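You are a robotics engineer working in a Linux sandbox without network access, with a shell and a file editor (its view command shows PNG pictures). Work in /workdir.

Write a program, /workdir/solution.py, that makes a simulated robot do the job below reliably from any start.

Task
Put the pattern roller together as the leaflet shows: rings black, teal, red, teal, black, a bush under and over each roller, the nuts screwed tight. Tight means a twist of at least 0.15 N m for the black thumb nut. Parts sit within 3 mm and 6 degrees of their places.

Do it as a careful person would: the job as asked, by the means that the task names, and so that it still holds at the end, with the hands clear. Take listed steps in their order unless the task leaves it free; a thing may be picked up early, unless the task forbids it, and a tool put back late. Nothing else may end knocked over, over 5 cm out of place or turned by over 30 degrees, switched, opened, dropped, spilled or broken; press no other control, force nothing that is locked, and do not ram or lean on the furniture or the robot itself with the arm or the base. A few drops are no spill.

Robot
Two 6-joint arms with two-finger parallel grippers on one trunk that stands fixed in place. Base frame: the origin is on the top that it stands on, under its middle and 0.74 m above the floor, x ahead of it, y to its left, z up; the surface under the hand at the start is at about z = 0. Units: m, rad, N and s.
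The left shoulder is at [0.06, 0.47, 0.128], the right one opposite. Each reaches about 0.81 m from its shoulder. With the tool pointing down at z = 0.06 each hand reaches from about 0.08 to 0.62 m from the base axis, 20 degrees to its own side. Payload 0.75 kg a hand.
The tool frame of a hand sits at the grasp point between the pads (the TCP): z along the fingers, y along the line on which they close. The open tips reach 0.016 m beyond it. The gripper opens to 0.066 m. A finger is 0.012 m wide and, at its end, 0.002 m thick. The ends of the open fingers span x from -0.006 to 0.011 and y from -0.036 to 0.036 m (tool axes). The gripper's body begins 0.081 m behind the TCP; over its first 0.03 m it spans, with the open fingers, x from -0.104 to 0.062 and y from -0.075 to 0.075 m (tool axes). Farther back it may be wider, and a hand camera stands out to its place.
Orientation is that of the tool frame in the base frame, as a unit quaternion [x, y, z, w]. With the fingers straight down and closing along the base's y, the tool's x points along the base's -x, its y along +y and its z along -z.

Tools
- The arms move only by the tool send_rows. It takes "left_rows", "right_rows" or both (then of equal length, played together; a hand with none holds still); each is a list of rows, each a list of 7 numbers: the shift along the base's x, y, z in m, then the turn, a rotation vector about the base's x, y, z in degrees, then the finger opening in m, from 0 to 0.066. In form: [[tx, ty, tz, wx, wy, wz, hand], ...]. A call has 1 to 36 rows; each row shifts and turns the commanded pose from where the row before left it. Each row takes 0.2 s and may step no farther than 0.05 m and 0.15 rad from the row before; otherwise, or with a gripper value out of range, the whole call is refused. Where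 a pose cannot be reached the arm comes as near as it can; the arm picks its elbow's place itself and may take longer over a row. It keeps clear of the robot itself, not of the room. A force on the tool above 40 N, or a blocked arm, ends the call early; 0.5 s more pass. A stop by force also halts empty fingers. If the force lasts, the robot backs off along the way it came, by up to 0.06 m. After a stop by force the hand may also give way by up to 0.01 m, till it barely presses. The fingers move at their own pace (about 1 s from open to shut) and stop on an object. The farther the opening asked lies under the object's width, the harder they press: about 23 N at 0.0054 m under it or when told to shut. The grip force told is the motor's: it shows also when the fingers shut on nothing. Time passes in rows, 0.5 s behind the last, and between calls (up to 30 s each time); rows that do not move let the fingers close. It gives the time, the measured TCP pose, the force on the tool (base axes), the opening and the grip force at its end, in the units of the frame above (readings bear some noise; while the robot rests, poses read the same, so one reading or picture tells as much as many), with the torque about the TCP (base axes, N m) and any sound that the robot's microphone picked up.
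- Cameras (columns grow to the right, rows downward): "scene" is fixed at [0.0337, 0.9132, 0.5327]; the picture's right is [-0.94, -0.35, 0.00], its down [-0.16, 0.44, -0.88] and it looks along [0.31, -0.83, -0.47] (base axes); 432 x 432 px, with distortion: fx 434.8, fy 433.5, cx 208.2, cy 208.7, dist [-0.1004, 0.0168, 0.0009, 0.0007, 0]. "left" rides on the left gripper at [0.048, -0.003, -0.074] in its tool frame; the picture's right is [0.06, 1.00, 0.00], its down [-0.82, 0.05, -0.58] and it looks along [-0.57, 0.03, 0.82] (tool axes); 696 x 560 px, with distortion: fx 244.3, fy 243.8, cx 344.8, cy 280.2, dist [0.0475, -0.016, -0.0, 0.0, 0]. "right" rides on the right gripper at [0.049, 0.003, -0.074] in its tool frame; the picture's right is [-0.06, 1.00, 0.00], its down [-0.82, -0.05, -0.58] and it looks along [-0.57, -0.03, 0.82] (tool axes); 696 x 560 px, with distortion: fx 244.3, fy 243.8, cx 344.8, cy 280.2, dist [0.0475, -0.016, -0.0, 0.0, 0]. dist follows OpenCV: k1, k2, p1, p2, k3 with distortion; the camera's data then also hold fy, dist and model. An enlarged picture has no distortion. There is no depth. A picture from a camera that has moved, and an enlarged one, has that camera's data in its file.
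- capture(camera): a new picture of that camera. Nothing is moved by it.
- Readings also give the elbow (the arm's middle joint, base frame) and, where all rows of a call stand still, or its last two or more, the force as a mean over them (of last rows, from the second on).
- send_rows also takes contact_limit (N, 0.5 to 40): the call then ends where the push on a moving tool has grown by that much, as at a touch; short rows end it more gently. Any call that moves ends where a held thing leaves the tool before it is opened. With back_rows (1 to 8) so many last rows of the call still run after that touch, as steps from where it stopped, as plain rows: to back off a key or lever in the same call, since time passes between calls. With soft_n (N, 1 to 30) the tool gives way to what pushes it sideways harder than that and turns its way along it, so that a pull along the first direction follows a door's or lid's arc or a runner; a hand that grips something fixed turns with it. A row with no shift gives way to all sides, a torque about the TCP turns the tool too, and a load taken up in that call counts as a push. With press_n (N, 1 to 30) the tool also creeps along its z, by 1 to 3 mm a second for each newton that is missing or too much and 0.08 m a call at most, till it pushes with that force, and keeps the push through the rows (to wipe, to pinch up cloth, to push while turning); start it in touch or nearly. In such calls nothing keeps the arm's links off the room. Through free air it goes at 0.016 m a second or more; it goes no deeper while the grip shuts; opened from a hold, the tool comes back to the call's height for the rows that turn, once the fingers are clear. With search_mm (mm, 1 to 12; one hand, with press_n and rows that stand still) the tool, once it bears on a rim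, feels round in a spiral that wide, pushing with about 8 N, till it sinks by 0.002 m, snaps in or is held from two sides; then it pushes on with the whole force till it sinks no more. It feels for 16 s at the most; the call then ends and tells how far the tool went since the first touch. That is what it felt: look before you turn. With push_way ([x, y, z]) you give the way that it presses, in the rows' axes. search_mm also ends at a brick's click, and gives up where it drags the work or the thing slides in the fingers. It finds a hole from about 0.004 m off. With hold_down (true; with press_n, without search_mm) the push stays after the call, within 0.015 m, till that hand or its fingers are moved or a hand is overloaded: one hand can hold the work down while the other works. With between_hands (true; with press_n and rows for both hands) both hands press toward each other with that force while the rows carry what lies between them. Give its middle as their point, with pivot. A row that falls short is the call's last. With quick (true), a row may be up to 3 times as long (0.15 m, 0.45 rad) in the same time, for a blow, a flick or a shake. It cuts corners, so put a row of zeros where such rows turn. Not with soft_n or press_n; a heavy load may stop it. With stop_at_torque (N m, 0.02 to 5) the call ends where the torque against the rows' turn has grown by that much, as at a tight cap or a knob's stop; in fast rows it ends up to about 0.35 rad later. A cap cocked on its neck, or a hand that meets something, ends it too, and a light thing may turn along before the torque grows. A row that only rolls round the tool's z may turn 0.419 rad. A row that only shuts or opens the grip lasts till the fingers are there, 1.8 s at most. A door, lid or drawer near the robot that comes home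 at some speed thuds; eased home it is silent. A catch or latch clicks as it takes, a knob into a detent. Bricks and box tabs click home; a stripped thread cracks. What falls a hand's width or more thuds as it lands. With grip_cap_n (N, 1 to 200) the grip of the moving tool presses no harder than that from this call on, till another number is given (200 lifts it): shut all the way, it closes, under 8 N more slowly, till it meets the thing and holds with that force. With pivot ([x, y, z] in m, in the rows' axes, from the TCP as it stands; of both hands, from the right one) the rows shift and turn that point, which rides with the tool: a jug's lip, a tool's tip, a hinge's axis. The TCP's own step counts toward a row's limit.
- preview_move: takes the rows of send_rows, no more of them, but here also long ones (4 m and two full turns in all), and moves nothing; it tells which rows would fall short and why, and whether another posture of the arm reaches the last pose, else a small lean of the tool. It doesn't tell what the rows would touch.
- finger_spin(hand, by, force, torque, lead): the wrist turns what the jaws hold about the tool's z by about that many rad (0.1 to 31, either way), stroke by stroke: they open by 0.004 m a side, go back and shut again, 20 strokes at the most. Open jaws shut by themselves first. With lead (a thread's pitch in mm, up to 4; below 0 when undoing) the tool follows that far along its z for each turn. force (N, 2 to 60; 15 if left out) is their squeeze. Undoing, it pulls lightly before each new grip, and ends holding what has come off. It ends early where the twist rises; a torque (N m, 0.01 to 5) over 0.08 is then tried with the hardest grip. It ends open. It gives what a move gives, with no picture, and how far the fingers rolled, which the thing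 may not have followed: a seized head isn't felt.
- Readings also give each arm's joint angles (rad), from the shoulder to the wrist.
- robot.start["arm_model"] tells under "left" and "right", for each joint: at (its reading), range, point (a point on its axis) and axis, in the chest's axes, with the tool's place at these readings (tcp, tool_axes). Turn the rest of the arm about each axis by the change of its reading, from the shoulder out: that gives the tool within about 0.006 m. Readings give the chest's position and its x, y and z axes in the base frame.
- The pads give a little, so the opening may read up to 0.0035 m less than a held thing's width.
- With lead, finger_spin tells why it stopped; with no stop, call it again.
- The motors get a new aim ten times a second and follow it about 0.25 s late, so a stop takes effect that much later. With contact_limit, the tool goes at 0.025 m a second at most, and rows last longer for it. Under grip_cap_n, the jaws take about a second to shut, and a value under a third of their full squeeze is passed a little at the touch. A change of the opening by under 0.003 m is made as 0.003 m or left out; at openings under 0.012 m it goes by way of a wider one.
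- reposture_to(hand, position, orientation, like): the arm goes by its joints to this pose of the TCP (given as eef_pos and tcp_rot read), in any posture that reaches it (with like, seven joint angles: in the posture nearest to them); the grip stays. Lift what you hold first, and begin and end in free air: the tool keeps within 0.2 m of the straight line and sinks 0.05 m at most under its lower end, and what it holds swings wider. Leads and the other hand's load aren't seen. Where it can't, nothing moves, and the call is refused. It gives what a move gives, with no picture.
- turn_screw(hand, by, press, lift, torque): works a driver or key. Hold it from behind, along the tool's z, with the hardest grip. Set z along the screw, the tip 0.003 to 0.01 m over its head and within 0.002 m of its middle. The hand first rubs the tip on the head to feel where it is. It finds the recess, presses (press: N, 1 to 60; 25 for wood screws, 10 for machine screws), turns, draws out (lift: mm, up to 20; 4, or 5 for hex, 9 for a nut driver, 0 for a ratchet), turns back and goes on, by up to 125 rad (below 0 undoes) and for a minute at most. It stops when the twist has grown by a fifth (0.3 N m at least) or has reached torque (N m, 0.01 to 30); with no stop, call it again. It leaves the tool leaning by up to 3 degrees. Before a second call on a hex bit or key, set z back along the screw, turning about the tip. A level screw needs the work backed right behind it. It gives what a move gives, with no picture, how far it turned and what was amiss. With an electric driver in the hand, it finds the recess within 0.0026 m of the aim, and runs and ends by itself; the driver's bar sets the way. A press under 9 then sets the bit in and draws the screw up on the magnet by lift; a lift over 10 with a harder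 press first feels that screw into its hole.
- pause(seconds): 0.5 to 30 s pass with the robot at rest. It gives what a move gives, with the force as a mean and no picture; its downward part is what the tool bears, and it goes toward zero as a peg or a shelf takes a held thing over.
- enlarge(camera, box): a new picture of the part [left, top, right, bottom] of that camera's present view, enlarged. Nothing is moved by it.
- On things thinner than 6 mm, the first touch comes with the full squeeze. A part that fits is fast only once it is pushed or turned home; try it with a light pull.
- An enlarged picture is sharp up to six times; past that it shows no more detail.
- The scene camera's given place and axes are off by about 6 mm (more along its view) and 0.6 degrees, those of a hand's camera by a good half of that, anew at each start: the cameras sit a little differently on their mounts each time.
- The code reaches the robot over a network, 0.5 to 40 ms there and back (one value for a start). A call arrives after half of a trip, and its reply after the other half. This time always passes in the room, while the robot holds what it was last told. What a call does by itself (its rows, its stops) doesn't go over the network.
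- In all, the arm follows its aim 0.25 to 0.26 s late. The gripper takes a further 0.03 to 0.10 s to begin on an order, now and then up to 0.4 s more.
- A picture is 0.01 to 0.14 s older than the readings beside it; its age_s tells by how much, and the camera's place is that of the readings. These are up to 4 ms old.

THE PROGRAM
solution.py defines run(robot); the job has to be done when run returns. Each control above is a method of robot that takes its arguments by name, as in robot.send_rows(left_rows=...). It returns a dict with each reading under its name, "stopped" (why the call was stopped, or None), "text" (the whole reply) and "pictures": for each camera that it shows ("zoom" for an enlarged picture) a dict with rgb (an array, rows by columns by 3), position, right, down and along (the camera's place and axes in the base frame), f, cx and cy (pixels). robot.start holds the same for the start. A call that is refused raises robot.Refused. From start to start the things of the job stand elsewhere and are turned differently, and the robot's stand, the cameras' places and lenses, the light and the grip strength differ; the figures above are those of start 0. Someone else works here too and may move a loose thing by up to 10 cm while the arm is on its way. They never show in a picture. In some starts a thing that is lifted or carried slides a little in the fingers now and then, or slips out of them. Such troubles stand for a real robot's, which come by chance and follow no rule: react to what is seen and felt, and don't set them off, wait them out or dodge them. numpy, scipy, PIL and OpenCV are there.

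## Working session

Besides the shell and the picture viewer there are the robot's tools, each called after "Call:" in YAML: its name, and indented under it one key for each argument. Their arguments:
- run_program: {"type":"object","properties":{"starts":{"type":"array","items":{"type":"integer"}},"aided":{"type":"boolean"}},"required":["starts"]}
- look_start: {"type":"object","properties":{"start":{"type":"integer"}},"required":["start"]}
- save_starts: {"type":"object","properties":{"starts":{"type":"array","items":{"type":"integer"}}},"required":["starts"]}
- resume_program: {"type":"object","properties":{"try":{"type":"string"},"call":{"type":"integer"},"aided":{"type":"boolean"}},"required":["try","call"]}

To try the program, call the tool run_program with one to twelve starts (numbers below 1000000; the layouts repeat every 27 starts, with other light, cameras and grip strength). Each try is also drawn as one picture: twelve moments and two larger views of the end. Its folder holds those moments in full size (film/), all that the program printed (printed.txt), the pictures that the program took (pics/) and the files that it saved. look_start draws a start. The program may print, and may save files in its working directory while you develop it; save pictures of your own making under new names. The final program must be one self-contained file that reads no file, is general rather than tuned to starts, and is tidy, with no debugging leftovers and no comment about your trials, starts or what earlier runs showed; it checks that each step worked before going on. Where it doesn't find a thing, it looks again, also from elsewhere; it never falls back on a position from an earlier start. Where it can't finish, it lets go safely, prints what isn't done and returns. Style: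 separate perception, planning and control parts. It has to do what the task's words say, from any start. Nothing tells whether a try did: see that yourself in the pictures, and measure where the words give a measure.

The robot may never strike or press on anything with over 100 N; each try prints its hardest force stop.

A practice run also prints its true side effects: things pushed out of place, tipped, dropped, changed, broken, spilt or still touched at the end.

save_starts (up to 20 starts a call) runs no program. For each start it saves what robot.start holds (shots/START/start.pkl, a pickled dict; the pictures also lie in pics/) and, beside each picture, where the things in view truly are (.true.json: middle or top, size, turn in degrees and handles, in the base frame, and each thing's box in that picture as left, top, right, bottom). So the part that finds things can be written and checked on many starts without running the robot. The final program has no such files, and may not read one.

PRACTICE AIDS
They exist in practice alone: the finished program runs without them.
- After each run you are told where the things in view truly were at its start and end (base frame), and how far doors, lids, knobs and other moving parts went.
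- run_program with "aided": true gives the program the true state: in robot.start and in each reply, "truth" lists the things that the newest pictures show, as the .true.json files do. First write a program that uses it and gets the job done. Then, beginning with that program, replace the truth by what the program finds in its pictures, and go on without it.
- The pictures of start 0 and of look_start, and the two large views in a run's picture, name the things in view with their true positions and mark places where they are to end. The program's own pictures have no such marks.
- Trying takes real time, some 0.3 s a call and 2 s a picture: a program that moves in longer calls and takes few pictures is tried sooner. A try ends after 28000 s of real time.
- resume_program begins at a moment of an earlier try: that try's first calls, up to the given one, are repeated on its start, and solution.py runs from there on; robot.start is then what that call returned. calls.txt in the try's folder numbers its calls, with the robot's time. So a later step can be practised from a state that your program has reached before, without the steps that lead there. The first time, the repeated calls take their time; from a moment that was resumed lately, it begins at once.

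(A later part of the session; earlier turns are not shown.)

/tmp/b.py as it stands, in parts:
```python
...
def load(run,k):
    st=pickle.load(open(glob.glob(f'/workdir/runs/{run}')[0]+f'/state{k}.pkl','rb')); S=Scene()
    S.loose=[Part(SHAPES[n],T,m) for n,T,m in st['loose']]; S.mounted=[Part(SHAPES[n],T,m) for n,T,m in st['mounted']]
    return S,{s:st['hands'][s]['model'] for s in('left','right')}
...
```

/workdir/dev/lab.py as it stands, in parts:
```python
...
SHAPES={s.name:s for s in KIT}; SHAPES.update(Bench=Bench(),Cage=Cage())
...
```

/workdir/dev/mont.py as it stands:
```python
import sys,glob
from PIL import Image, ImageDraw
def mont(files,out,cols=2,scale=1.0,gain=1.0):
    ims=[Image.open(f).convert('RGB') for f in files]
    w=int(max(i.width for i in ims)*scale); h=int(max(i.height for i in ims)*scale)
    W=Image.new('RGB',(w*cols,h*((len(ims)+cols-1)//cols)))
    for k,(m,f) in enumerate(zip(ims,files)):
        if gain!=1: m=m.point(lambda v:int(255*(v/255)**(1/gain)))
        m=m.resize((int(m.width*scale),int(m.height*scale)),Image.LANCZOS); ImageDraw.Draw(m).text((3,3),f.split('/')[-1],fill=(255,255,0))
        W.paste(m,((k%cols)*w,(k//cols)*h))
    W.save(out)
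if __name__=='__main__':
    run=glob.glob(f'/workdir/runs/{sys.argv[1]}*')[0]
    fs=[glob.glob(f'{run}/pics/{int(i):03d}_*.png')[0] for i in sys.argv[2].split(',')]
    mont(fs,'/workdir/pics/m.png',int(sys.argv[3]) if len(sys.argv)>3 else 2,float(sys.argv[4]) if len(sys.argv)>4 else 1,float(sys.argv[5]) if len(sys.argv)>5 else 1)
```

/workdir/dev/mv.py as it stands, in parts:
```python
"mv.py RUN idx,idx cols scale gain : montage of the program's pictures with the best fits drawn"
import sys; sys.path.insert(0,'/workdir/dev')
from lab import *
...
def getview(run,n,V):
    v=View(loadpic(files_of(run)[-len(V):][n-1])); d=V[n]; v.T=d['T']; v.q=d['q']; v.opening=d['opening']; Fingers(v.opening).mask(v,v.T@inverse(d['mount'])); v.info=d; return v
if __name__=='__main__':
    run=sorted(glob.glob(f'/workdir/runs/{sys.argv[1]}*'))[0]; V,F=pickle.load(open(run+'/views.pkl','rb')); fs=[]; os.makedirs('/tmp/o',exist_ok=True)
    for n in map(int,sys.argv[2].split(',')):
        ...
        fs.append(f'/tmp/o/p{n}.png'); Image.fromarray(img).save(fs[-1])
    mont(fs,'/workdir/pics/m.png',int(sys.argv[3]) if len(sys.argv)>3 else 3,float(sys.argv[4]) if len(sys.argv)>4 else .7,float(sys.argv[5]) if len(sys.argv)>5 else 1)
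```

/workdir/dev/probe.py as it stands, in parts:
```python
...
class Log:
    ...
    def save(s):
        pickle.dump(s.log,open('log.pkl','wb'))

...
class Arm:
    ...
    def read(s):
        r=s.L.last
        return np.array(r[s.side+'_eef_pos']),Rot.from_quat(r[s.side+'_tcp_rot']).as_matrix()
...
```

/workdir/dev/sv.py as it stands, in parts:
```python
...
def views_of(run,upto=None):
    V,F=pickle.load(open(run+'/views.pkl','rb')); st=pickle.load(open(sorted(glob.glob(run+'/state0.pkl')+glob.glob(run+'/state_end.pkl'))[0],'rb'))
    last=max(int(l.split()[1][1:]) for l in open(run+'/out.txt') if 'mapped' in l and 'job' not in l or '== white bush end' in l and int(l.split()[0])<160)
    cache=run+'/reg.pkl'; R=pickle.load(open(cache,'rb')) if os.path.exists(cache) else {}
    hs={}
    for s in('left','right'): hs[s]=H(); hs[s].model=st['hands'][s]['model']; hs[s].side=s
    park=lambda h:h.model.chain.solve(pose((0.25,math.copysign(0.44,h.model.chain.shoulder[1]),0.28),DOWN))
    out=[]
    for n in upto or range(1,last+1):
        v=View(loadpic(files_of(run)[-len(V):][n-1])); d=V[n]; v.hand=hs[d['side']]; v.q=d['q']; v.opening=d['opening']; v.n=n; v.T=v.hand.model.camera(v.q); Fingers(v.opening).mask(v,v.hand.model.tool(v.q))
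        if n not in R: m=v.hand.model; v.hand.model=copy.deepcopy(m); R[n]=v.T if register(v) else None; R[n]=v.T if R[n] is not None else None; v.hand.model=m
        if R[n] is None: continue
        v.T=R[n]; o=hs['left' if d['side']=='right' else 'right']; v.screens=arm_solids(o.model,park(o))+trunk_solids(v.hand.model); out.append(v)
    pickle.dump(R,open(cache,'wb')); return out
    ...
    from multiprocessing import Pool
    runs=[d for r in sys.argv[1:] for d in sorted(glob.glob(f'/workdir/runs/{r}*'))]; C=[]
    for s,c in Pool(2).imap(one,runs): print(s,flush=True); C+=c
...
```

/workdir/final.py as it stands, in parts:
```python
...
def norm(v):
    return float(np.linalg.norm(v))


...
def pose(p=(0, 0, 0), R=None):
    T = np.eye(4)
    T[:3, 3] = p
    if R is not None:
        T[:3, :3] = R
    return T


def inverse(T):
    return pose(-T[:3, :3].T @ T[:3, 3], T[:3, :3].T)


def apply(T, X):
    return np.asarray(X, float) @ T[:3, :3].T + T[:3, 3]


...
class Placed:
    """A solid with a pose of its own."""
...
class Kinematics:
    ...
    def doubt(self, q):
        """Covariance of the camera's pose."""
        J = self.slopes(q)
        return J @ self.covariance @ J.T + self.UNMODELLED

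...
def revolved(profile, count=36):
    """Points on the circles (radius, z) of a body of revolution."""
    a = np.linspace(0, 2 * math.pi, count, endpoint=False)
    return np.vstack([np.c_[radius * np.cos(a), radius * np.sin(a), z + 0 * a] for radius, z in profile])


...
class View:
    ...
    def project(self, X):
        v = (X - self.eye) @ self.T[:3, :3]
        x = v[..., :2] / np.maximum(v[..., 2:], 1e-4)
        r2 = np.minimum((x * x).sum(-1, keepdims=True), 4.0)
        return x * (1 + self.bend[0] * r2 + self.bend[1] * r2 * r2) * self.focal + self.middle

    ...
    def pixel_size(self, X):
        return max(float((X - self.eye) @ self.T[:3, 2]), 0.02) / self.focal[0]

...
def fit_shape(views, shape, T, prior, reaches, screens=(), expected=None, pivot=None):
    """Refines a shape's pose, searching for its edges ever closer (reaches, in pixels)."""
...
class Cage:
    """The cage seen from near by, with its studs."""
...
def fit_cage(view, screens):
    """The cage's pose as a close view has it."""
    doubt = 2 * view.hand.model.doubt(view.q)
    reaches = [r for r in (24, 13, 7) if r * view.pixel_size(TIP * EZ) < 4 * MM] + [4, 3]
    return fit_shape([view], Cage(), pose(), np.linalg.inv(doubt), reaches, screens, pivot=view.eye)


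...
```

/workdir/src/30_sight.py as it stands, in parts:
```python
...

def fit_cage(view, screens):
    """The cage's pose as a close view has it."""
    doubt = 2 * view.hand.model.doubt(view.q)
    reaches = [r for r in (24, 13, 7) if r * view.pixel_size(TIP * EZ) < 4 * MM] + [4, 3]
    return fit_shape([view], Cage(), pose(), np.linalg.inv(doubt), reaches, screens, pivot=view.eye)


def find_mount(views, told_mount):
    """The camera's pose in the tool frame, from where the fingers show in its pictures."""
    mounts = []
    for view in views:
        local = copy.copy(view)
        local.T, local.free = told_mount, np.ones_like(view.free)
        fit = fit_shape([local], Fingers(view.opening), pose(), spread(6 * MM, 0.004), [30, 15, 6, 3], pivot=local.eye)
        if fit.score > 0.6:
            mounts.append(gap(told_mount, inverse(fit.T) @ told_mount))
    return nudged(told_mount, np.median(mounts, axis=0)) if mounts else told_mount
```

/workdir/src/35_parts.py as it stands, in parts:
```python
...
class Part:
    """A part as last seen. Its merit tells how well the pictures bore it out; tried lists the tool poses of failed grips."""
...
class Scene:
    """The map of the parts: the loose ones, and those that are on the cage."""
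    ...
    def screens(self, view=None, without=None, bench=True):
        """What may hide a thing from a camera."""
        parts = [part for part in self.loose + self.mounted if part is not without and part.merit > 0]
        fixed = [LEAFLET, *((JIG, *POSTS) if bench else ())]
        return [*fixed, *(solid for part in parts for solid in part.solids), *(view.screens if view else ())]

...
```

View /workdir/pics/m2.png

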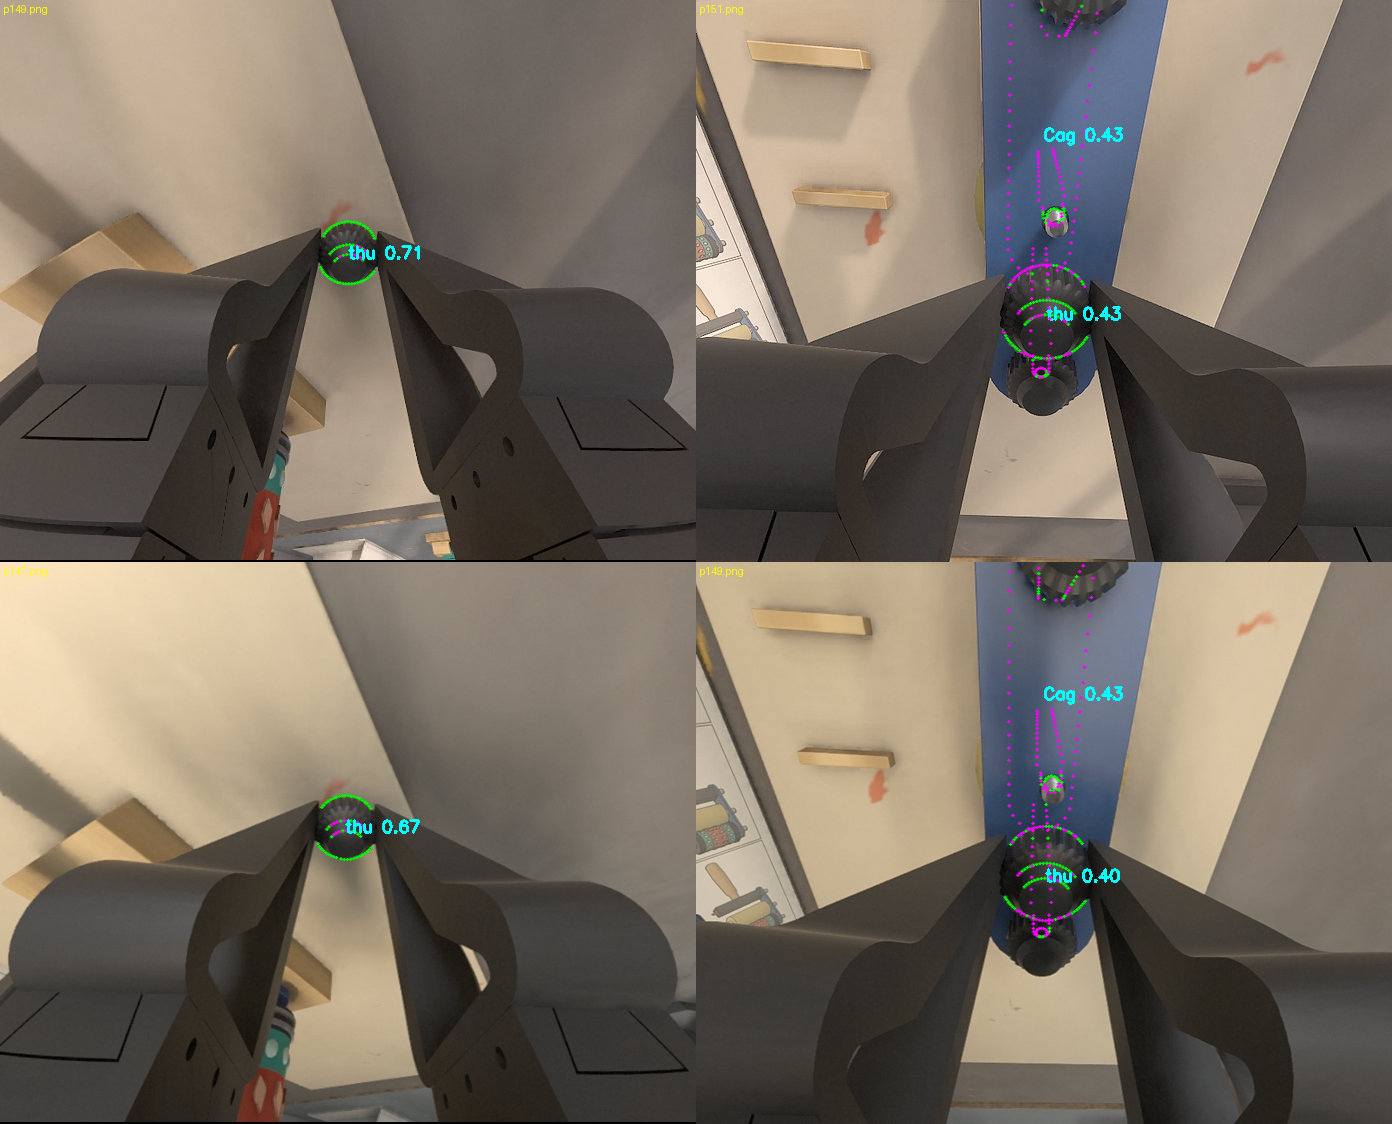

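```bash
cd /workdir; cat > dev/studzoom.py <<'E'
import sys; sys.path.insert(0,'/workdir/dev')
from mv import *
tiles=[]
for run in sorted(d for r in sys.argv[1:] for d in glob.glob(f'/workdir/runs/{r}*')):
    V,F=pickle.load(open(run+'/views.pkl','rb')); stud=None
    for l in open(run+'/out.txt'):
        w=l.split()
        if '== thumb nut' in l: stud={'square':POST,'end':END_ROD,'middle':MIDDLE_ROD}[w[5]]
        if stud is not None and len(w)>3 and w[2]=='cage':
            n=int(w[1][1:]); v=getview(run,n,V); T=[v.T@x[2] for k,x in F[n].items() if k[0]=='Cage'][0]
            c=v.project(np.array([0,stud,TIP])).astype(int); r=34; k=3.4
            img=cv2.getRectSubPix(v.rgb,(2*r+1,2*r+1),tuple(map(float,c))); img=cv2.resize(img,None,fx=k,fy=k,interpolation=cv2.INTER_CUBIC)
            for TT,col in((T,(0,255,0)),):
              for rad,z in((2,TIP),(3.7,SHOULDER+5*MM)):
                for u in v.project(apply(TT,revolved([(rad*MM,z)],20)+stud*EY)): cv2.circle(img,tuple(np.round(((u-c+r+.5)*k-.5)*16).astype(int)),16,col,-1,cv2.LINE_AA,4)
            cv2.putText(img,run[-3:]+' '+' '.join(w[3:9]),(2,12),0,.4,(255,255,0),1); tiles.append(img)
while len(tiles)%6: tiles.append(0*tiles[0])
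Image.fromarray(np.vstack([np.hstack(tiles[i:i+6]) for i in range(0,len(tiles),6)])).save('/workdir/pics/m.png')
E
python dev/studzoom.py 031_start140 031_start152 031_start141 031_start143 031_start145 031_start149 031_start153 031_start157
```

```text
(no output)
```

View /workdir/pics/m.png

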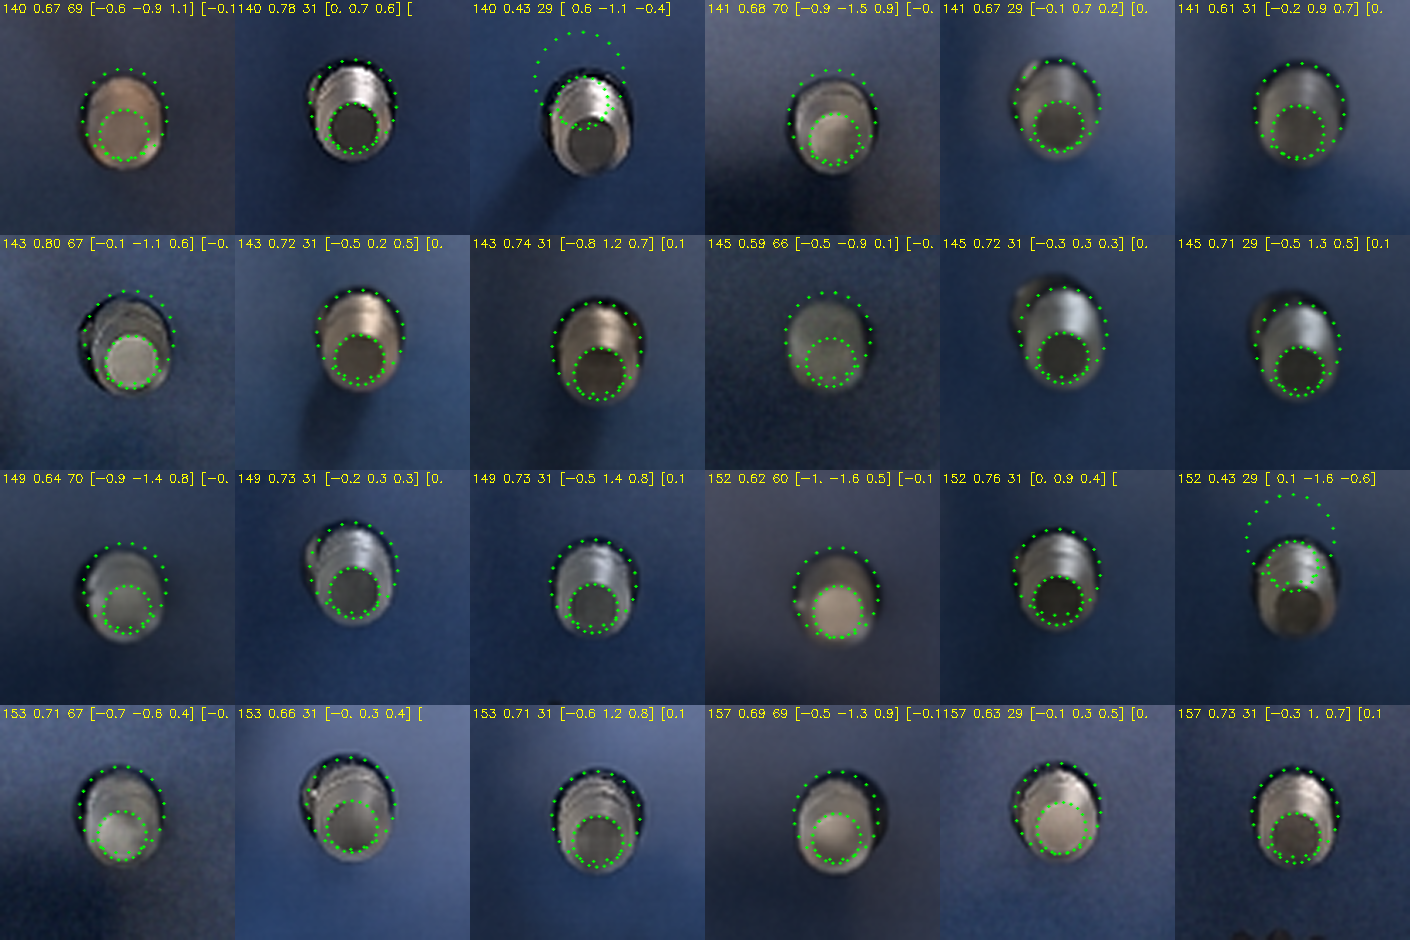

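```bash
cd /workdir; sed -n '/== thumb nut square/,/== thumb nut end/p' runs/031_start136/out.txt | cut -c1-200 | head -40; echo; sed -n '/== thumb nut square/,/== thumb nut end/p' runs/031_start153/out.txt | cut -c1-200 | tail -24; echo;  sed -n '/== thumb nut end/,/== thumb nut mid/p' runs/031_start141/out.txt | cut -c1-200 | tail -14
```

```text
 631 p105 == thumb nut square post
 631 p105 step 12 call 381 cpu 65
 636 p107 examine thumb nut [(0.7, 0), (0.7, 1), (0.5, 136), (0.49, 136), (0.49, 137)] [  74.3 -343.2   27.3]
 641 p109 examine thumb nut [(0.77, 0), (0.76, 0), (0.76, 0), (0.53, 133), (0.53, 77)] [  75.  -343.8   26.4]
 641 p109 plan right 0.030 [ 0.  0. -1.] 0.037 0.022
 645 p110 before 0.66 110 [-0.2 -0.2  0.9] [ 0.1 -0.8  0.1]
 648 p110 at part [-0.5  0.4 -0.6]
 649 p110 grip 22.40 30.90
 651 p111 held 0.80 65 [-0.4 -0.1  2.3] [ 0.3 -0.4  0. ]
 656 p113 held 0.63 101 [ 0.1  0.1 -0.4] [-0.5  0.4 -0.2]
 656 p113 cage 0.62 70 [-0.2 -0.7  1. ] [ 0.  -0.2 -0.1]
 660 p113 settled 0.52 [ 0.  -0.2 -0.2]
 662 p113 on stud [ 1.4 -0.8  8.8] -2.64
 667 p113 started [-1.3 -2.2 14.1] 0.12
 675 p113 at nut 0.97 0.61 [ 0.9 -0.7  0.6]
 676 p113 turned 0 0.12 [] -2.80 0.000 [ 0.  -1.9 10.7]
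thumb nut, square post: the thumb nut isn't on its stud
 686 p115 examine thumb nut [(0.72, 0), (0.71, 1), (0.5, 135), (0.47, 135), (0.47, 136)] [  24.1 -417.1   27. ]
 691 p117 examine thumb nut [(0.77, 0), (0.77, 0), (0.77, 0), (0.54, 135), (0.53, 100)] [  24.8 -417.6   26.1]
 691 p117 plan right 0.030 [ 0.  0. -1.] 0.037 0.022
 696 p118 before 0.66 110 [-0.1 -0.1  0.8] [ 0.2 -0.5  1.3]
 699 p118 at part [-1.2  0.2  0.9]
 700 p118 grip 22.80 31.20
 701 p119 held 0.79 64 [-0.5 -0.1  2.3] [-0.   0.4 -0.1]
 707 p121 held 0.60 101 [ 0.3  0.1 -0.5] [-0.2  0.2  0. ]
 707 p121 cage 0.63 70 [-0.5 -0.7  1.2] [-0.  -0.2 -0. ]
 713 p121 settled 0.30 [-0.   0.3  0.3]
 715 p121 on stud [ 0.4 -0.6  8. ] -2.66
 720 p121 started [-1.2 -2.  10.2] 0.11
 730 p121 at nut 0.82 -0.44 [ 0.2 -0.7 -0.4]
 735 p121 turned 0 0.12 [-2 -3] 2.80 22.20 [-2.8 -0.1 10.1]
 743 p121 at nut 0.70 -0.066 [-0.1 -0.4 -0.1]
 748 p121 turned 1 0.14 [0 1] 2.80 22.30 [-0.9 -1.5  8.5]
 756 p121 at nut 1.17 -0.71 [ 0.4  0.3 -0.7]
 761 p121 turned 2 0.12 [ 0 -3] 2.80 22.60 [-1.3 -0.5  6.9]
 771 p121 at nut 0.41 0.66 [0.9 1.6 0.7]
 783 p121 turned 3 0.11 [0 1 0 0 4 1 2 0 2 0 2 3 3 3 0] 2.80 22.30 [0.2 0.8 6.7]
 794 p121 at nut 1.04 -0.26 [-0.3  0.  -0.3]
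 806 p121 turned 4 0.10 [2 2 0 1 2 3 1 0 7 3 2 3 3 1 3] 2.80 22.80 [-2.1  0.6  8.3]
 816 p121 at nut 0.49 0.76 [ 0.4 -0.7  0.8]

 717 p118 turned 0 0.12 [0 3] 2.80 22.80 [-0.2 -1.1  8.9]
 726 p118 at nut 1.00 0.99 [-0.6 -1.1  1. ]
 731 p118 turned 1 0.087 [0] 2.80 22.40 [-1.8 -0.8 10.6]
 740 p118 at nut 0.93 -0.082 [ 0.6  0.1 -0.1]
 745 p118 turned 2 0.082 [5] 2.80 22.70 [0.3 0.5 7.5]
 753 p118 at nut 1.12 0.71 [ 0.4 -1.2  0.7]
 766 p118 turned 3 0.12 [4 6 8 6 2 2 5 3 2 0 2 2 1 8 4 3] 2.80 23.00 [-2.2  0.8  8.6]
 774 p118 at nut 0.18 0.097 [-0.3 -0.6  0.1]
 786 p118 turned 4 0.11 [-1  0  2  0  2  3 -2  0  4  0  3  3  3  0] 2.80 23.00 [ 0.3 -0.6  6.8]
 794 p118 at nut 1.17 0.60 [ 1.1 -0.4  0.6]
 806 p118 turned 5 0.083 [ 2  6  4  4  5  5  4  3  1  3  2  7 19  4 35] 2.80 22.40 [-1.   0.8  7.7]
 816 p118 at nut 0.96 1.36 [0.1 0.1 1.4]
 819 p118 turned 6 0.097 [30  4] -1.91 0.000 [ 8.5 -3.9 10.2]
thumb nut, square post: the right wrist was held up: stopped in row 1 (right hand): the held thing left the tool; the commanded pose is now the measured one
 825 p120 nut again 0.66 114 [0.3 0.1 4.2]
 830 p120 at nut 1.19 0.68 [ 1.3 -0.1  0.7]
 834 p120 turned 0 0.10 [28  7] -1.90 0.000 [ 7.3 -4.6  9.5]
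thumb nut, square post: the right wrist was held up: stopped in row 1 (right hand): the held thing left the tool; the commanded pose is now the measured one
 841 p122 nut again 0.69 113 [0.4 0.5 4.1]
 848 p122 at nut 0.72 1.18 [-0.5 -0.9  1.2]
 853 p122 turned 0 0.11 [27 23 17  9 14 35] -1.90 22.30 [-3.  -2.1  9.3]
 855 p123 seated 0.33 110 [-0.4 -1.4  0.6] [-1.8 -3.2  3.5]
 860 p125 seated 0.64 111 [-1.1 -2.   3.1] [ 0.5 -0.2 -2.8]
 860 p125 == thumb nut end rod

 937 p144 settled 0.49 [ 0.2 -0.3 -0.1]
 939 p144 on stud [1.6 0.3 6.7] -2.53
 944 p144 started [ 3.1 -1.   8.3] 0.13
 952 p144 at nut 0.33 -0.003 [-0.6  0.3 -0. ]
 956 p144 turned 0 0.13 [2] 2.80 22.10 [-0.9  2.3  8. ]
 966 p144 at nut 0.062 1.44 [ 0.1 -0.3  1.4]
 970 p144 turned 1 0.10 [4] 2.80 22.60 [1.9 0.8 8.8]
 980 p144 at nut 1.24 -0.55 [-2.5  1.3 -0.5]
 984 p144 turned 2 0.12 [6] 2.80 22.20 [-2.3  1.4  7.6]
 997 p144 at nut 1.52 -3.27 [ 0.3  0.1 -3.3]
1012 p144 turned 3 0.099 [ 3  1  5 -2  6  3  1  0  4  2  4 15 17 19 22 26 23 25] 2.60 22.10 [1.4 1.6 2.2]
1014 p145 seated 0.29 110 [ 0.1 -0.1  0.7] [ 0.8 -0.3 -0.8]
1018 p147 seated 0.67 115 [0.  1.4 4.7] [-0.5  0.5 -1.3]
1018 p147 == thumb nut middle rod
```

```bash
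cd /workdir; cat > dev/cagefit.py <<'E'
"cagefit.py RUN.. : refits the cage in each line-up picture"
import sys; sys.path.insert(0,'/workdir/dev')
from mv import *
class H: pass
def cases(args,tag='cage'):
  for run in sorted(d for r in args for d in glob.glob(f'/workdir/runs/{r}*')):
    V,F=pickle.load(open(run+'/views.pkl','rb'))
    for l in open(run+'/out.txt'):
        w=l.split()
        if len(w)>3 and w[2]=='step': k=int(w[3])
        if len(w)>3 and w[2]==tag:
            n=int(w[1][1:]); v=getview(run,n,V); d=V[n]; st=pickle.load(open(run+f'/state{k}.pkl','rb'))
            sc=Scene(); sc.mounted=[Part(SHAPES[a],T,m) for a,T,m in st['mounted']]
            v.hand=H(); v.hand.model=H(); v.hand.model.mount=d['mount']; v.hand.model.doubt=lambda q,d=d:d['doubt']
            v.screens=[Placed(s,v.T@inverse(d['mount'])) for s in Part(SHAPES[d['load'][0]],d['load'][1]).solids] if d['load'] else []
            yield run,k,n,v,sc,w
if __name__=='__main__':
  S=[]
  for run,k,n,v,sc,w in cases(sys.argv[1:]):
    f=fit_cage(v,sc.screens(v,bench=False)); tip=np.array([0,STEPS[k][1],TIP]); off=(apply(f.T,tip)-tip)*1e3
    old=np.array(' '.join(w[5:]).split(']')[0].strip('[').split(),float); S.append((k,f.score,float(w[3]),*off))
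    if norm((off-old)[:2])>.5 or f.score<.55: print(run[-3:],k,n,w[3],w[4],old,'> %.2f'%f.score,f.count,off)
  S=np.array(S)
  for k in range(15): A=S[S[:,0]==k]; print(k,len(A),'%.2f %.2f (%.2f %.2f)'%(A[:,1].mean(),A[:,1].min(),A[:,2].mean(),A[:,2].min()),A[:,3:].mean(0),A[:,3:].std(0))
E
python dev/cagefit.py 031
```

```text
136 5 62 0.50 83 [-0.3  0.2  1.1] > 0.51 84 [-0.3  0.2  1.1]
136 8 83 0.44 40 [0.4 0.2 0.9] > 0.44 40 [0.4 0.2 0.9]
139 0 37 0.33 52 [-0.1  0.3 -0. ] > 0.33 52 [-0.1  0.3 -0. ]
139 0 73 0.51 110 [ 0.1  0.3 -0.2] > 0.51 110 [ 0.1  0.3 -0.2]
140 14 151 0.43 29 [ 0.6 -1.1 -0.4] > 0.43 29 [ 0.6 -1.1 -0.4]
141 9 98 0.50 104 [ 0.2 -0.3  0.9] > 0.50 104 [ 0.2 -0.3  0.9]
145 4 65 0.54 58 [-0.2  0.1  0.4] > 0.54 58 [-0.2  0.1  0.4]
145 5 72 0.60 106 [-0.3 -0.1  0.6] > 0.56 95 [-0.1 -0.6 -0.8]
149 4 58 0.51 60 [-0.7  0.4  0.6] > 0.51 60 [-0.7  0.4  0.6]
149 11 107 0.54 44 [-0.7 -0.5  1.5] > 0.54 44 [-0.7 -0.5  1.5]
152 8 84 0.53 43 [ 0.4 -0.1  1.1] > 0.53 43 [ 0.4 -0.1  1.1]
152 14 149 0.43 29 [ 0.1 -1.6 -0.6] > 0.43 29 [ 0.1 -1.6 -0.6]
157 11 104 0.52 81 [0.1 0.2 0.7] > 0.52 81 [0.1 0.2 0.7]
0 15 0.65 0.33 (0.65 0.33) [0.2 0.3 0.8] [0.6 0.3 0.6]
1 11 0.68 0.56 (0.68 0.56) [0.2 0.6 1.1] [0.2 0.4 0.6]
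2 11 0.70 0.55 (0.70 0.55) [ 0.2 -0.1  1. ] [0.4 0.5 0.4]
3 11 0.73 0.65 (0.73 0.65) [-0.1 -0.1  0.6] [0.3 0.4 0.3]
4 11 0.68 0.51 (0.68 0.51) [-0.3  0.1  0.5] [0.4 0.3 0.4]
5 10 0.69 0.51 (0.69 0.50) [-0.1  0.2  0.4] [0.3 0.3 0.6]
6 10 0.68 0.56 (0.68 0.56) [-0.4  0.2  0.6] [0.3 0.3 0.3]
7 10 0.71 0.62 (0.71 0.61) [-0.2 -0.1  0.8] [0.4 0.4 0.4]
8 10 0.59 0.44 (0.59 0.44) [ 0.  -0.1  0.7] [0.4 0.3 0.3]
9 10 0.62 0.50 (0.62 0.50) [-0.1 -0.1  0.6] [0.5 0.4 0.3]
10 10 0.64 0.55 (0.64 0.55) [ 0.5 -0.5  0.8] [0.2 0.5 0.3]
11 10 0.65 0.52 (0.65 0.52) [-0.6 -0.   1.2] [0.4 0.4 0.3]
12 11 0.67 0.59 (0.67 0.59) [-0.6 -1.1  0.8] [0.3 0.4 0.3]
13 10 0.71 0.63 (0.71 0.63) [-0.1  0.4  0.4] [0.2 0.2 0.1]
14 10 0.66 0.43 (0.66 0.43) [-0.3  0.7  0.5] [0.4 1.  0.5]
```

```bash
cd /workdir; ls runs/031_start153 | head -40; ls runs/031_start153/film; cat runs/031_start153/printed.txt | head; tail -3 runs/031_start153/calls.txt; cat dev/sum.py | head -30; grep -h -A14 "== handle" runs/031_start153/out.txt | cut -c1-150;  grep -h -A24 "== handle" runs/031_start153/out.txt | tail -10 | cut -c1-150
```

```text
calls.txt
film
film.png
first.pkl
log.pkl
out.txt
pics
printed.txt
solution.py
state0.pkl
state1.pkl
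state10.pkl
state11.pkl
state12.pkl
state13.pkl
state14.pkl
state2.pkl
state3.pkl
state4.pkl
state5.pkl
state6.pkl
state7.pkl
state8.pkl
state9.pkl
state_end.pkl
views.pkl
00_0s.png
01_41s.png
02_87s.png
03_147s.png
04_211s.png
05_293s.png
06_409s.png
07_566s.png
08_784s.png
09_919s.png
10_1078s.png
11_1252s.png
860 1243.6 s send_rows
861 1243.7 s enlarge
862 1251.5 s send_rows
"sum.py RUN : troubles and step times of each start"
import sys,glob,re
for d in sorted(glob.glob(f'/workdir/runs/{sys.argv[1]}*')):
    try: L=open(d+'/out.txt').read().split('\n')
    except: L=open(d+'/printed.txt').read().split('\n')
    print('#',d.split('/')[-1],' '.join(l.split()[3]+':'+l.split()[0] for l in L if ' step ' in l and ' call ' in l), [l for l in L if ' end cpu' in l])
    t='';last=None;n=0
    for l in L:
        if re.match(r'\s*\d+ p\d+',l):
            t=' '.join(l.split()[:2])
            if 'restage' in l: print('   ',l[:110])
        elif l and not l.startswith(' ') and not l.startswith('Traceback'):
            if l==last: n+=1; continue
            if n: print('      x',n+1)
            print('   ',t,l[:150]); last=l; n=0
    if n: print('      x',n+1)
 560 p96 == handle square post
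 560 p96 step 10 call 346 cpu 64
 570 p98 examine handle [(0.73, 15)] [-173.5  -41.3   59.5]
 570 p98 plan right 0.27 [-0.5  0.  -0.9] 0.036 0.037
 578 p99 before 0.74 456 [-0.  -0.7  0.7] [0.5 0.1 0.2]
 584 p99 at part [-0.1 -0.3 -0.6]
 585 p99 grip 23.30 26.80
 586 p100 held 0.74 385 [-0.4  0.  -0. ] [ 0.   0.3 -0. ]
 593 p102 held 0.76 385 [-0.  -0.  -0.2] [ 0. -0. -0.]
 593 p102 cage 0.68 61 [ 0.2 -0.5  1.1] [ 0.   0.2 -0. ]
 602 p102 settled 0.75 [-0.1  0.1 -0.2]
 604 p102 down [ 0.4  0.7 -0.4] [8.3, 20.3, 7.3]
 606 p102 down [ 0.3 -0.6  0.4] [8.9, 19.4, 6.4]
 607 p102 seat [-0.1 -0.9 -0.4] [7.6, 15.4, 2.5] 76.41
 608 p102 seat [ 0.3 -1.1  0.4] [6.0, 16.1, 2.1] 51.04
 610 p102 seat [-0.9 -1.   2.8] [1.9, 2.7, 3.8] 26.49
 611 p102 seat [-0.8 -1.   5.5] [1.8, 4.5, 4.6] 4.34
 612 p102 seat [-0.7 -1.3  4.3] [1.5, 1.0, 3.4] 0.000
 618 p102 left [-1.2 -1.   4.7]
 618 p103 seated 0.62 366 [-0.3 -0.9  1.9] [ 0.7 -0.1 -0. ]
 618 p103 == side plate middle rod
 618 p103 step 11 call 380 cpu 65
 624 p105 examine side plate [(0.88, 0)] [125.4  -0.5  29.7]
 624 p105 plan right 0.20 [-0.5  0.  -0.9] 0.053 0.022
 632 p106 before 0.81 343 [0.3 0.8 0.6] [ 0.1  0.1 -0.1]
```

```bash
cd /workdir; python - <<'E'
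import glob,re,numpy as np
np.set_printoptions(precision=1,suppress=True,linewidth=170)
S=[];Z=[]
for f in sorted(glob.glob('runs/03[01]*/out.txt')):
    out=[];name=None
    for l in open(f):
        w=l.split()
        if '== thumb' in l: name=w[5]; out.append([name])
        if len(w)>4 and w[2]=='at' and w[3]=='nut': S.append(float(w[5]))
        if len(w)>4 and w[2]=='turned':
            z=float(l.strip().split()[-1].strip(']')); rest=l.split(']')[1].split(); out[-1][1:]=[int(w[3])+1+(float(rest[0])+2.8)/5.6,z,l.split('[')[1].split(']')[0].split()[-8:]]
            if int(w[3])>=3: Z.append(z)
    print(f[5:17],' | '.join('%s %.1f z%.1f %s'%(o[0][:3],o[1],o[2],','.join(o[3])) for o in out if len(o)>1))
print(np.percentile(S,[0,1,5,25,50,75,95,99,100]),np.percentile(Z,[0,1,5,25,50,75,95,99,100]))
E
```

```text
030_start2/o Traceback (most recent call last):
  File "<stdin>", line 11, in <module>
ValueError: could not convert string to float: ''
```

```bash
cd /workdir; cat > dev/nutstat.py <<'E'
import glob,re,sys,numpy as np
np.set_printoptions(precision=1,suppress=True,linewidth=170)
S=[];Z=[]
for f in sorted(g for r in sys.argv[1:] for g in glob.glob(f'runs/{r}*/out.txt')):
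    out=[];name=None
    for l in open(f):
        w=l.split()
        if '== thumb' in l: name=w[5]; out.append([name])
        if len(w)>4 and w[2]=='at' and w[3]=='nut': S.append(float(w[5]))
        if len(w)>4 and w[2]=='turned':
            z=float(l.split('[')[-1].strip(']\n ').split()[-1]); rest=l.split(']')[1].split(); out[-1][1:]=[int(w[3])+1+(float(rest[0])+2.8)/5.6,z,l.split('[')[1].split(']')[0].split()[-8:]]
            if int(w[3])>=3: Z.append(z)
    print(f[5:17],' | '.join('%s %.1f z%.1f %s'%(o[0][:3],o[1],o[2],','.join(o[3])) for o in out if len(o)>1))
print(np.percentile(S,[0,1,5,25,50,75,95,99,100]),np.percentile(Z,[0,1,5,25,50,75,95,99,100]))
E
python dev/nutstat.py 031
```

```text
031_start136 squ 6.9 z8.0 -1,2,0,8,10,19,26,31 | end 6.9 z7.6 18,17,18,18,21,18,22,28 | mid 6.9 z7.0 3,0,0,19,11,19,30,26
031_start139 
031_start140 squ 6.9 z7.1 3,1,3,2,11,23,36,31 | end 6.8 z6.8 17,15,16,22,20,22,20,27 | mid 3.0 z9.4 4,3
031_start141 squ 7.1 z8.3 23,21,26,26 | end 5.0 z2.2 4,15,17,19,22,26,23,25 | mid 6.6 z8.0 4,3,5,0,16,15,30,34
031_start143 squ 6.9 z8.7 2,0,0,-1,0,19,29,35 | end 6.1 z4.5 13,9,18,27,37 | mid 6.6 z8.1 0,0,0,-1,23,19,6,34
031_start145 squ 6.9 z7.3 2,3,4,9,16,23,29,39 | end 6.2 z7.3 23,22,16,7,34 | mid 6.6 z7.3 2,3,0,0,29,16,28,18
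031_start149 squ 7.2 z9.0 17,9,20,14,11,19,30,28 | end 6.9 z8.2 14,10,23,22,21,24,19,22 | mid 7.0 z9.3 17,19,13,10,10,21,25,26
031_start152 squ 7.0 z7.3 3,3,0,4,2,19,30,29 | end 6.8 z6.4 20,13,19,18,23,20,24,23 | mid 2.0 z7.2 -2
031_start153 squ 1.2 z9.3 27,23,17,9,14,35 | end 7.2 z7.9 13,7,29,32 | mid 6.9 z7.5 3,3,6,0,2,20,29,39
031_start157 squ 6.9 z7.4 -2,-1,0,-2,6,16,29,36 | end 6.8 z6.6 17,16,15,19,16,21,25,29 | mid 6.8 z7.1 1,3,2,0,2,19,30,27
031_start158 
031_start160 squ 6.9 z7.2 4,2,5,5,5,25,34,36 | end 6.9 z7.7 19,19,19,16,21,28,22,33 | mid 6.8 z6.4 0,4,6,3,2,22,23,36
[-3.7 -3.  -1.4 -0.2  0.4  0.8  1.6  2.3  3.3] [ 2.2  4.2  5.6  6.7  7.3  7.9  8.9  9.4 10.2]
```

```bash
cd /workdir; for s in 136 140 149 152 157 160 143; do sed -n '/== thumb nut end/,/== thumb nut mid/p' runs/031_start$s/out.txt | grep -E "turned [3-9]" | tail -2 | cut -c10-220; done; echo;  for s in 136 149 157 ; do sed -n '/== thumb nut mid/,$p' runs/031_start$s/out.txt | grep -E "turned [3-9]" | tail -2 | cut -c10-220; done
```

```text
 turned 4 0.070 [4 5 2 3 5 3 3 4 2 3 5 6 5 1] 2.80 22.70 [-0.5  1.6  5.7]
 turned 5 0.088 [ 4  1  6  7 10  9  8 10 11 10  6  9  8  9  8 11 12 11 14 16 10 16 17 17 19 18 17 18 18 21 18 22 28] 2.00 22.20 [-1.2  1.1  7.6]
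 turned 4 0.100 [ 1  0  1  1  4  5  3  0 -1  6  4  2  2  3  3] 2.80 22.00 [-1.8  0.2  5.7]
 turned 5 0.085 [ 2  8  3  4 10  9  8  8 11  3 12 13 13 10 12 10 14 14 17 15 14 17 15 16 22 20 22 20 27] 1.60 22.40 [-1.8 -1.1  6.8]
 turned 4 0.13 [-3  0  4 -2  0  0  0  5  1 -3  1  0 -1 -2] 2.80 22.90 [0.4 0.2 7.1]
 turned 5 0.11 [ 3  4  3  2  6  6 11  9 10  8  7  8  9 11  7 10 12  9 14 13 13 16 16 14 10 23 22 21 24 19 22] 2.40 22.70 [-1.4  1.5  8.2]
 turned 4 0.089 [ 3  5  4  2  6  4  4  2  4  2  6  4 11  9  6  3] 2.80 22.50 [-0.8  0.8  6.5]
 turned 5 0.14 [ 2  4  3  7  6 10  8 10 12  7 11 13 12 10 16 14 15 15 13 16 20 13 19 18 23 20 24 23] 1.80 22.30 [-1.1  1.4  6.4]
 turned 4 0.12 [ 0 -1  0  0  1  2  0  0  2 -3  2 -1  2  1] 2.80 22.30 [-0.1 -0.   6.2]
 turned 5 0.093 [ 1  9  3  5  9 11  7 10  7  9  8  7  4 10 11 11 15 16 15 15 17 16 15 19 16 21 25 29] 1.80 22.50 [-1.2  0.6  6.6]
 turned 4 0.13 [ 1  0 -1 -1  2  2  1  0  1  1  6 -2  3  0] 2.80 22.90 [-2.7  1.2  6.9]
 turned 5 0.100 [ 1  3  2  6  8  7  6  9  9 11  9  9 12 16 11 13 10 15 16 19 19 19 16 21 28 22 33] 2.00 22.90 [-0.6  1.3  7.7]
 turned 4 0.074 [5 1 5 3 1 4 4 4 4 0 4 4 3 2] 2.80 22.70 [-0.2  0.8  4.9]
 turned 5 0.091 [13  9 18 27 37] -2.00 22.10 [-1.6  2.4  4.5]

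 turned 4 0.077 [6 5 5 2 4 7 0 3 1 9 5 6 3 1 3] 2.80 22.30 [0.5 3.3 7.5]
 turned 5 0.070 [ 5  4  6  6  6  4  9  6  0  3  0  0 19 11 19 30 26] 2.50 22.30 [-0.6  0.5  7. ]
 turned 4 0.090 [0 4 5 1 3 5 0 2 4 0 0 0 0 3] 2.80 23.10 [-0.4  3.3  8.2]
 turned 5 0.12 [ 1  1  0 -2  6  2 -1  0  1 -1 15 13 17 20 17 19 13 10 10 21 25 26] 2.70 22.70 [-2.8  2.3  9.3]
 turned 4 0.093 [ 0 -2  4  0  0  0  4 -1  1  1  6  0  2 -2] 2.80 22.30 [-0.1 -0.3  6.4]
 turned 5 0.088 [ 4  0  6  0 -2  1  3  2  0  2 19 30 27] 1.80 22.50 [-0.2 -0.2  7.1]
```

```bash
cd /workdir; python - <<'E'
import re
p='src/30_sight.py'; s=open(p).read()
old=s[s.index('def fit_cage'):s.index('def find_mount')]
new='''def fit_cage(view, screens):
    """The cage's pose as a close view has it. A stud shows several rims, so the fit is begun from all round as well."""
    prior = np.linalg.inv(2 * view.hand.model.doubt(view.q))
    reaches = [r for r in (24, 13, 7) if r * view.pixel_size(TIP * EZ) < 4 * MM] + [4, 3]
    fits = [fit_shape([view], Cage(), pose(), prior, reaches, screens, pivot=view.eye)]
    fits += [fit_shape([view], Cage(), pose(start), prior, [4, 3, 3], screens, pose(), view.eye)
             for start in [(0, 0, 0), *revolved([(1.5 * MM, 0)], 8), *revolved([(2.8 * MM, 0)], 8)]]
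    return max(fits, key=lambda fit: fit.score - 25 * norm(apply(fit.T, TIP * EZ) - TIP * EZ))


'''
open(p,'w').write(s.replace(old,new))
E
time python dev/cagefit.py 031; python - <<'E'
import pickle,glob,collections
C=collections.Counter()
for f in sorted(glob.glob('/workdir/runs/031*/log.pkl')):
    L=pickle.load(open(f,'rb'))
    for i,(n,kw,r,p,t) in enumerate(L):
        for k in r:
            if not any(k.startswith(x) for x in('left_','right_','chest','time_s','text','stopped','arm_model')): C[(k,str(r[k])[:80])]+=1
        if r.get('stopped'): print(f[-16:-8],i,r['stopped'][:100])
print(C.most_common(20))
E
```

```text
136 5 62 0.50 83 [-0.3  0.2  1.1] > 0.51 84 [-0.3  0.2  1.1]
136 8 83 0.44 40 [0.4 0.2 0.9] > 0.44 40 [0.4 0.2 0.9]
139 0 37 0.33 52 [-0.1  0.3 -0. ] > 0.50 50 [-0.6 -0.5  1.1]
139 0 73 0.51 110 [ 0.1  0.3 -0.2] > 0.51 110 [ 0.1  0.3 -0.2]
140 14 151 0.43 29 [ 0.6 -1.1 -0.4] > 0.77 31 [-0.3  1.6  0.9]
141 9 98 0.50 104 [ 0.2 -0.3  0.9] > 0.50 104 [ 0.2 -0.3  0.9]
145 4 65 0.54 58 [-0.2  0.1  0.4] > 0.55 58 [-0.2  0.1  0.3]
149 4 58 0.51 60 [-0.7  0.4  0.6] > 0.53 60 [-0.7  0.4  0.6]
149 11 107 0.54 44 [-0.7 -0.5  1.5] > 0.54 44 [-0.7 -0.5  1.5]
152 8 84 0.53 43 [ 0.4 -0.1  1.1] > 0.53 43 [ 0.5 -0.1  1. ]
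152 14 149 0.43 29 [ 0.1 -1.6 -0.6] > 0.73 31 [-0.5  1.5  0.9]
157 11 104 0.52 81 [0.1 0.2 0.7] > 0.52 82 [0.  0.4 0.7]
0 15 0.67 0.50 (0.65 0.33) [0.1 0.2 1.2] [0.6 0.3 0.5]
1 11 0.69 0.57 (0.68 0.56) [0.2 0.6 1.3] [0.3 0.4 0.3]
2 11 0.70 0.55 (0.70 0.55) [ 0.2 -0.1  1. ] [0.4 0.5 0.4]
3 11 0.73 0.65 (0.73 0.65) [-0.1 -0.1  0.6] [0.3 0.4 0.3]
4 11 0.68 0.53 (0.68 0.51) [-0.3  0.1  0.5] [0.4 0.3 0.4]
5 10 0.69 0.51 (0.69 0.50) [-0.1  0.3  0.5] [0.3 0.2 0.4]
6 10 0.68 0.56 (0.68 0.56) [-0.4  0.2  0.6] [0.3 0.3 0.3]
7 10 0.72 0.63 (0.71 0.61) [-0.2 -0.1  0.8] [0.4 0.4 0.4]
8 10 0.59 0.44 (0.59 0.44) [ 0.  -0.1  0.7] [0.4 0.3 0.3]
9 10 0.62 0.50 (0.62 0.50) [-0.1 -0.1  0.6] [0.5 0.4 0.3]
10 10 0.64 0.57 (0.64 0.55) [ 0.5 -0.6  0.8] [0.3 0.5 0.3]
11 10 0.65 0.52 (0.65 0.52) [-0.6  0.   1.2] [0.4 0.4 0.3]
12 11 0.67 0.59 (0.67 0.59) [-0.6 -1.1  0.7] [0.3 0.4 0.3]
13 10 0.72 0.64 (0.71 0.63) [-0.1  0.4  0.3] [0.2 0.2 0.2]
14 10 0.72 0.62 (0.66 0.43) [-0.4  1.3  0.7] [0.2 0.2 0.1]
start141 382 stopped in row 6 (right hand): the held thing left the tool; the commanded pose is now the measured 
start153 531 stopped in row 1 (right hand): the held thing left the tool; the commanded pose is now the measured 
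start153 545 stopped in row 1 (right hand): the held thing left the tool; the commanded pose is now the measured 
[(('taken', ''), 1231), (("left joints allow a turn about the tool's z of", '[5.76, -0.175]'), 533), (("left joints allow a turn about the tool's z of", '[0.175, -5.76]'), 354), (("right joints allow a turn about the tool's z of", '[5.76, -0.175]'), 340), (("left joints allow a turn about the tool's z of", '[3.142, -2.793]'), 254), (("right joints allow a turn about the tool's z of", '[0.175, -5.76]'), 232), (("right joints allow a turn about the tool's z of", '[2.793, -3.142]'), 202), (("left joints allow a turn about the tool's z of", '[2.618, -3.316]'), 196), (("left joints allow a turn about the tool's z of", '[2.967, -2.967]'), 190), (("left joints allow a turn about the tool's z of", '[1.745, -4.189]'), 129), (("left joints allow a turn about the tool's z of", '[4.538, -1.396]'), 118), (("left joints allow a turn about the tool's z of", '[2.094, -3.84]'), 117), (("right joints allow a turn about the tool's z of", '[1.745, -4.189]'), 117), (("left joints allow a turn about the tool's z of", '[4.363, -1.571]'), 115), (("left joints allow a turn about the tool's z of", '[4.014, -1.92]'), 101), (("left joints allow a turn about the tool's z of", '[5.236, -0.698]'), 100), (("left joints allow a turn about the tool's z of", '[1.396, -4.538]'), 100), (("left joints allow a turn about the tool's z of", '[1.222, -4.712]'), 99), (("left joints allow a turn about the tool's z of", '[5.411, -0.524]'), 98), (("left joints allow a turn about the tool's z of", '[1.92, -4.014]'), 98)]
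real	0m36.031s
user	0m32.922s
sys	0m0.335s
```

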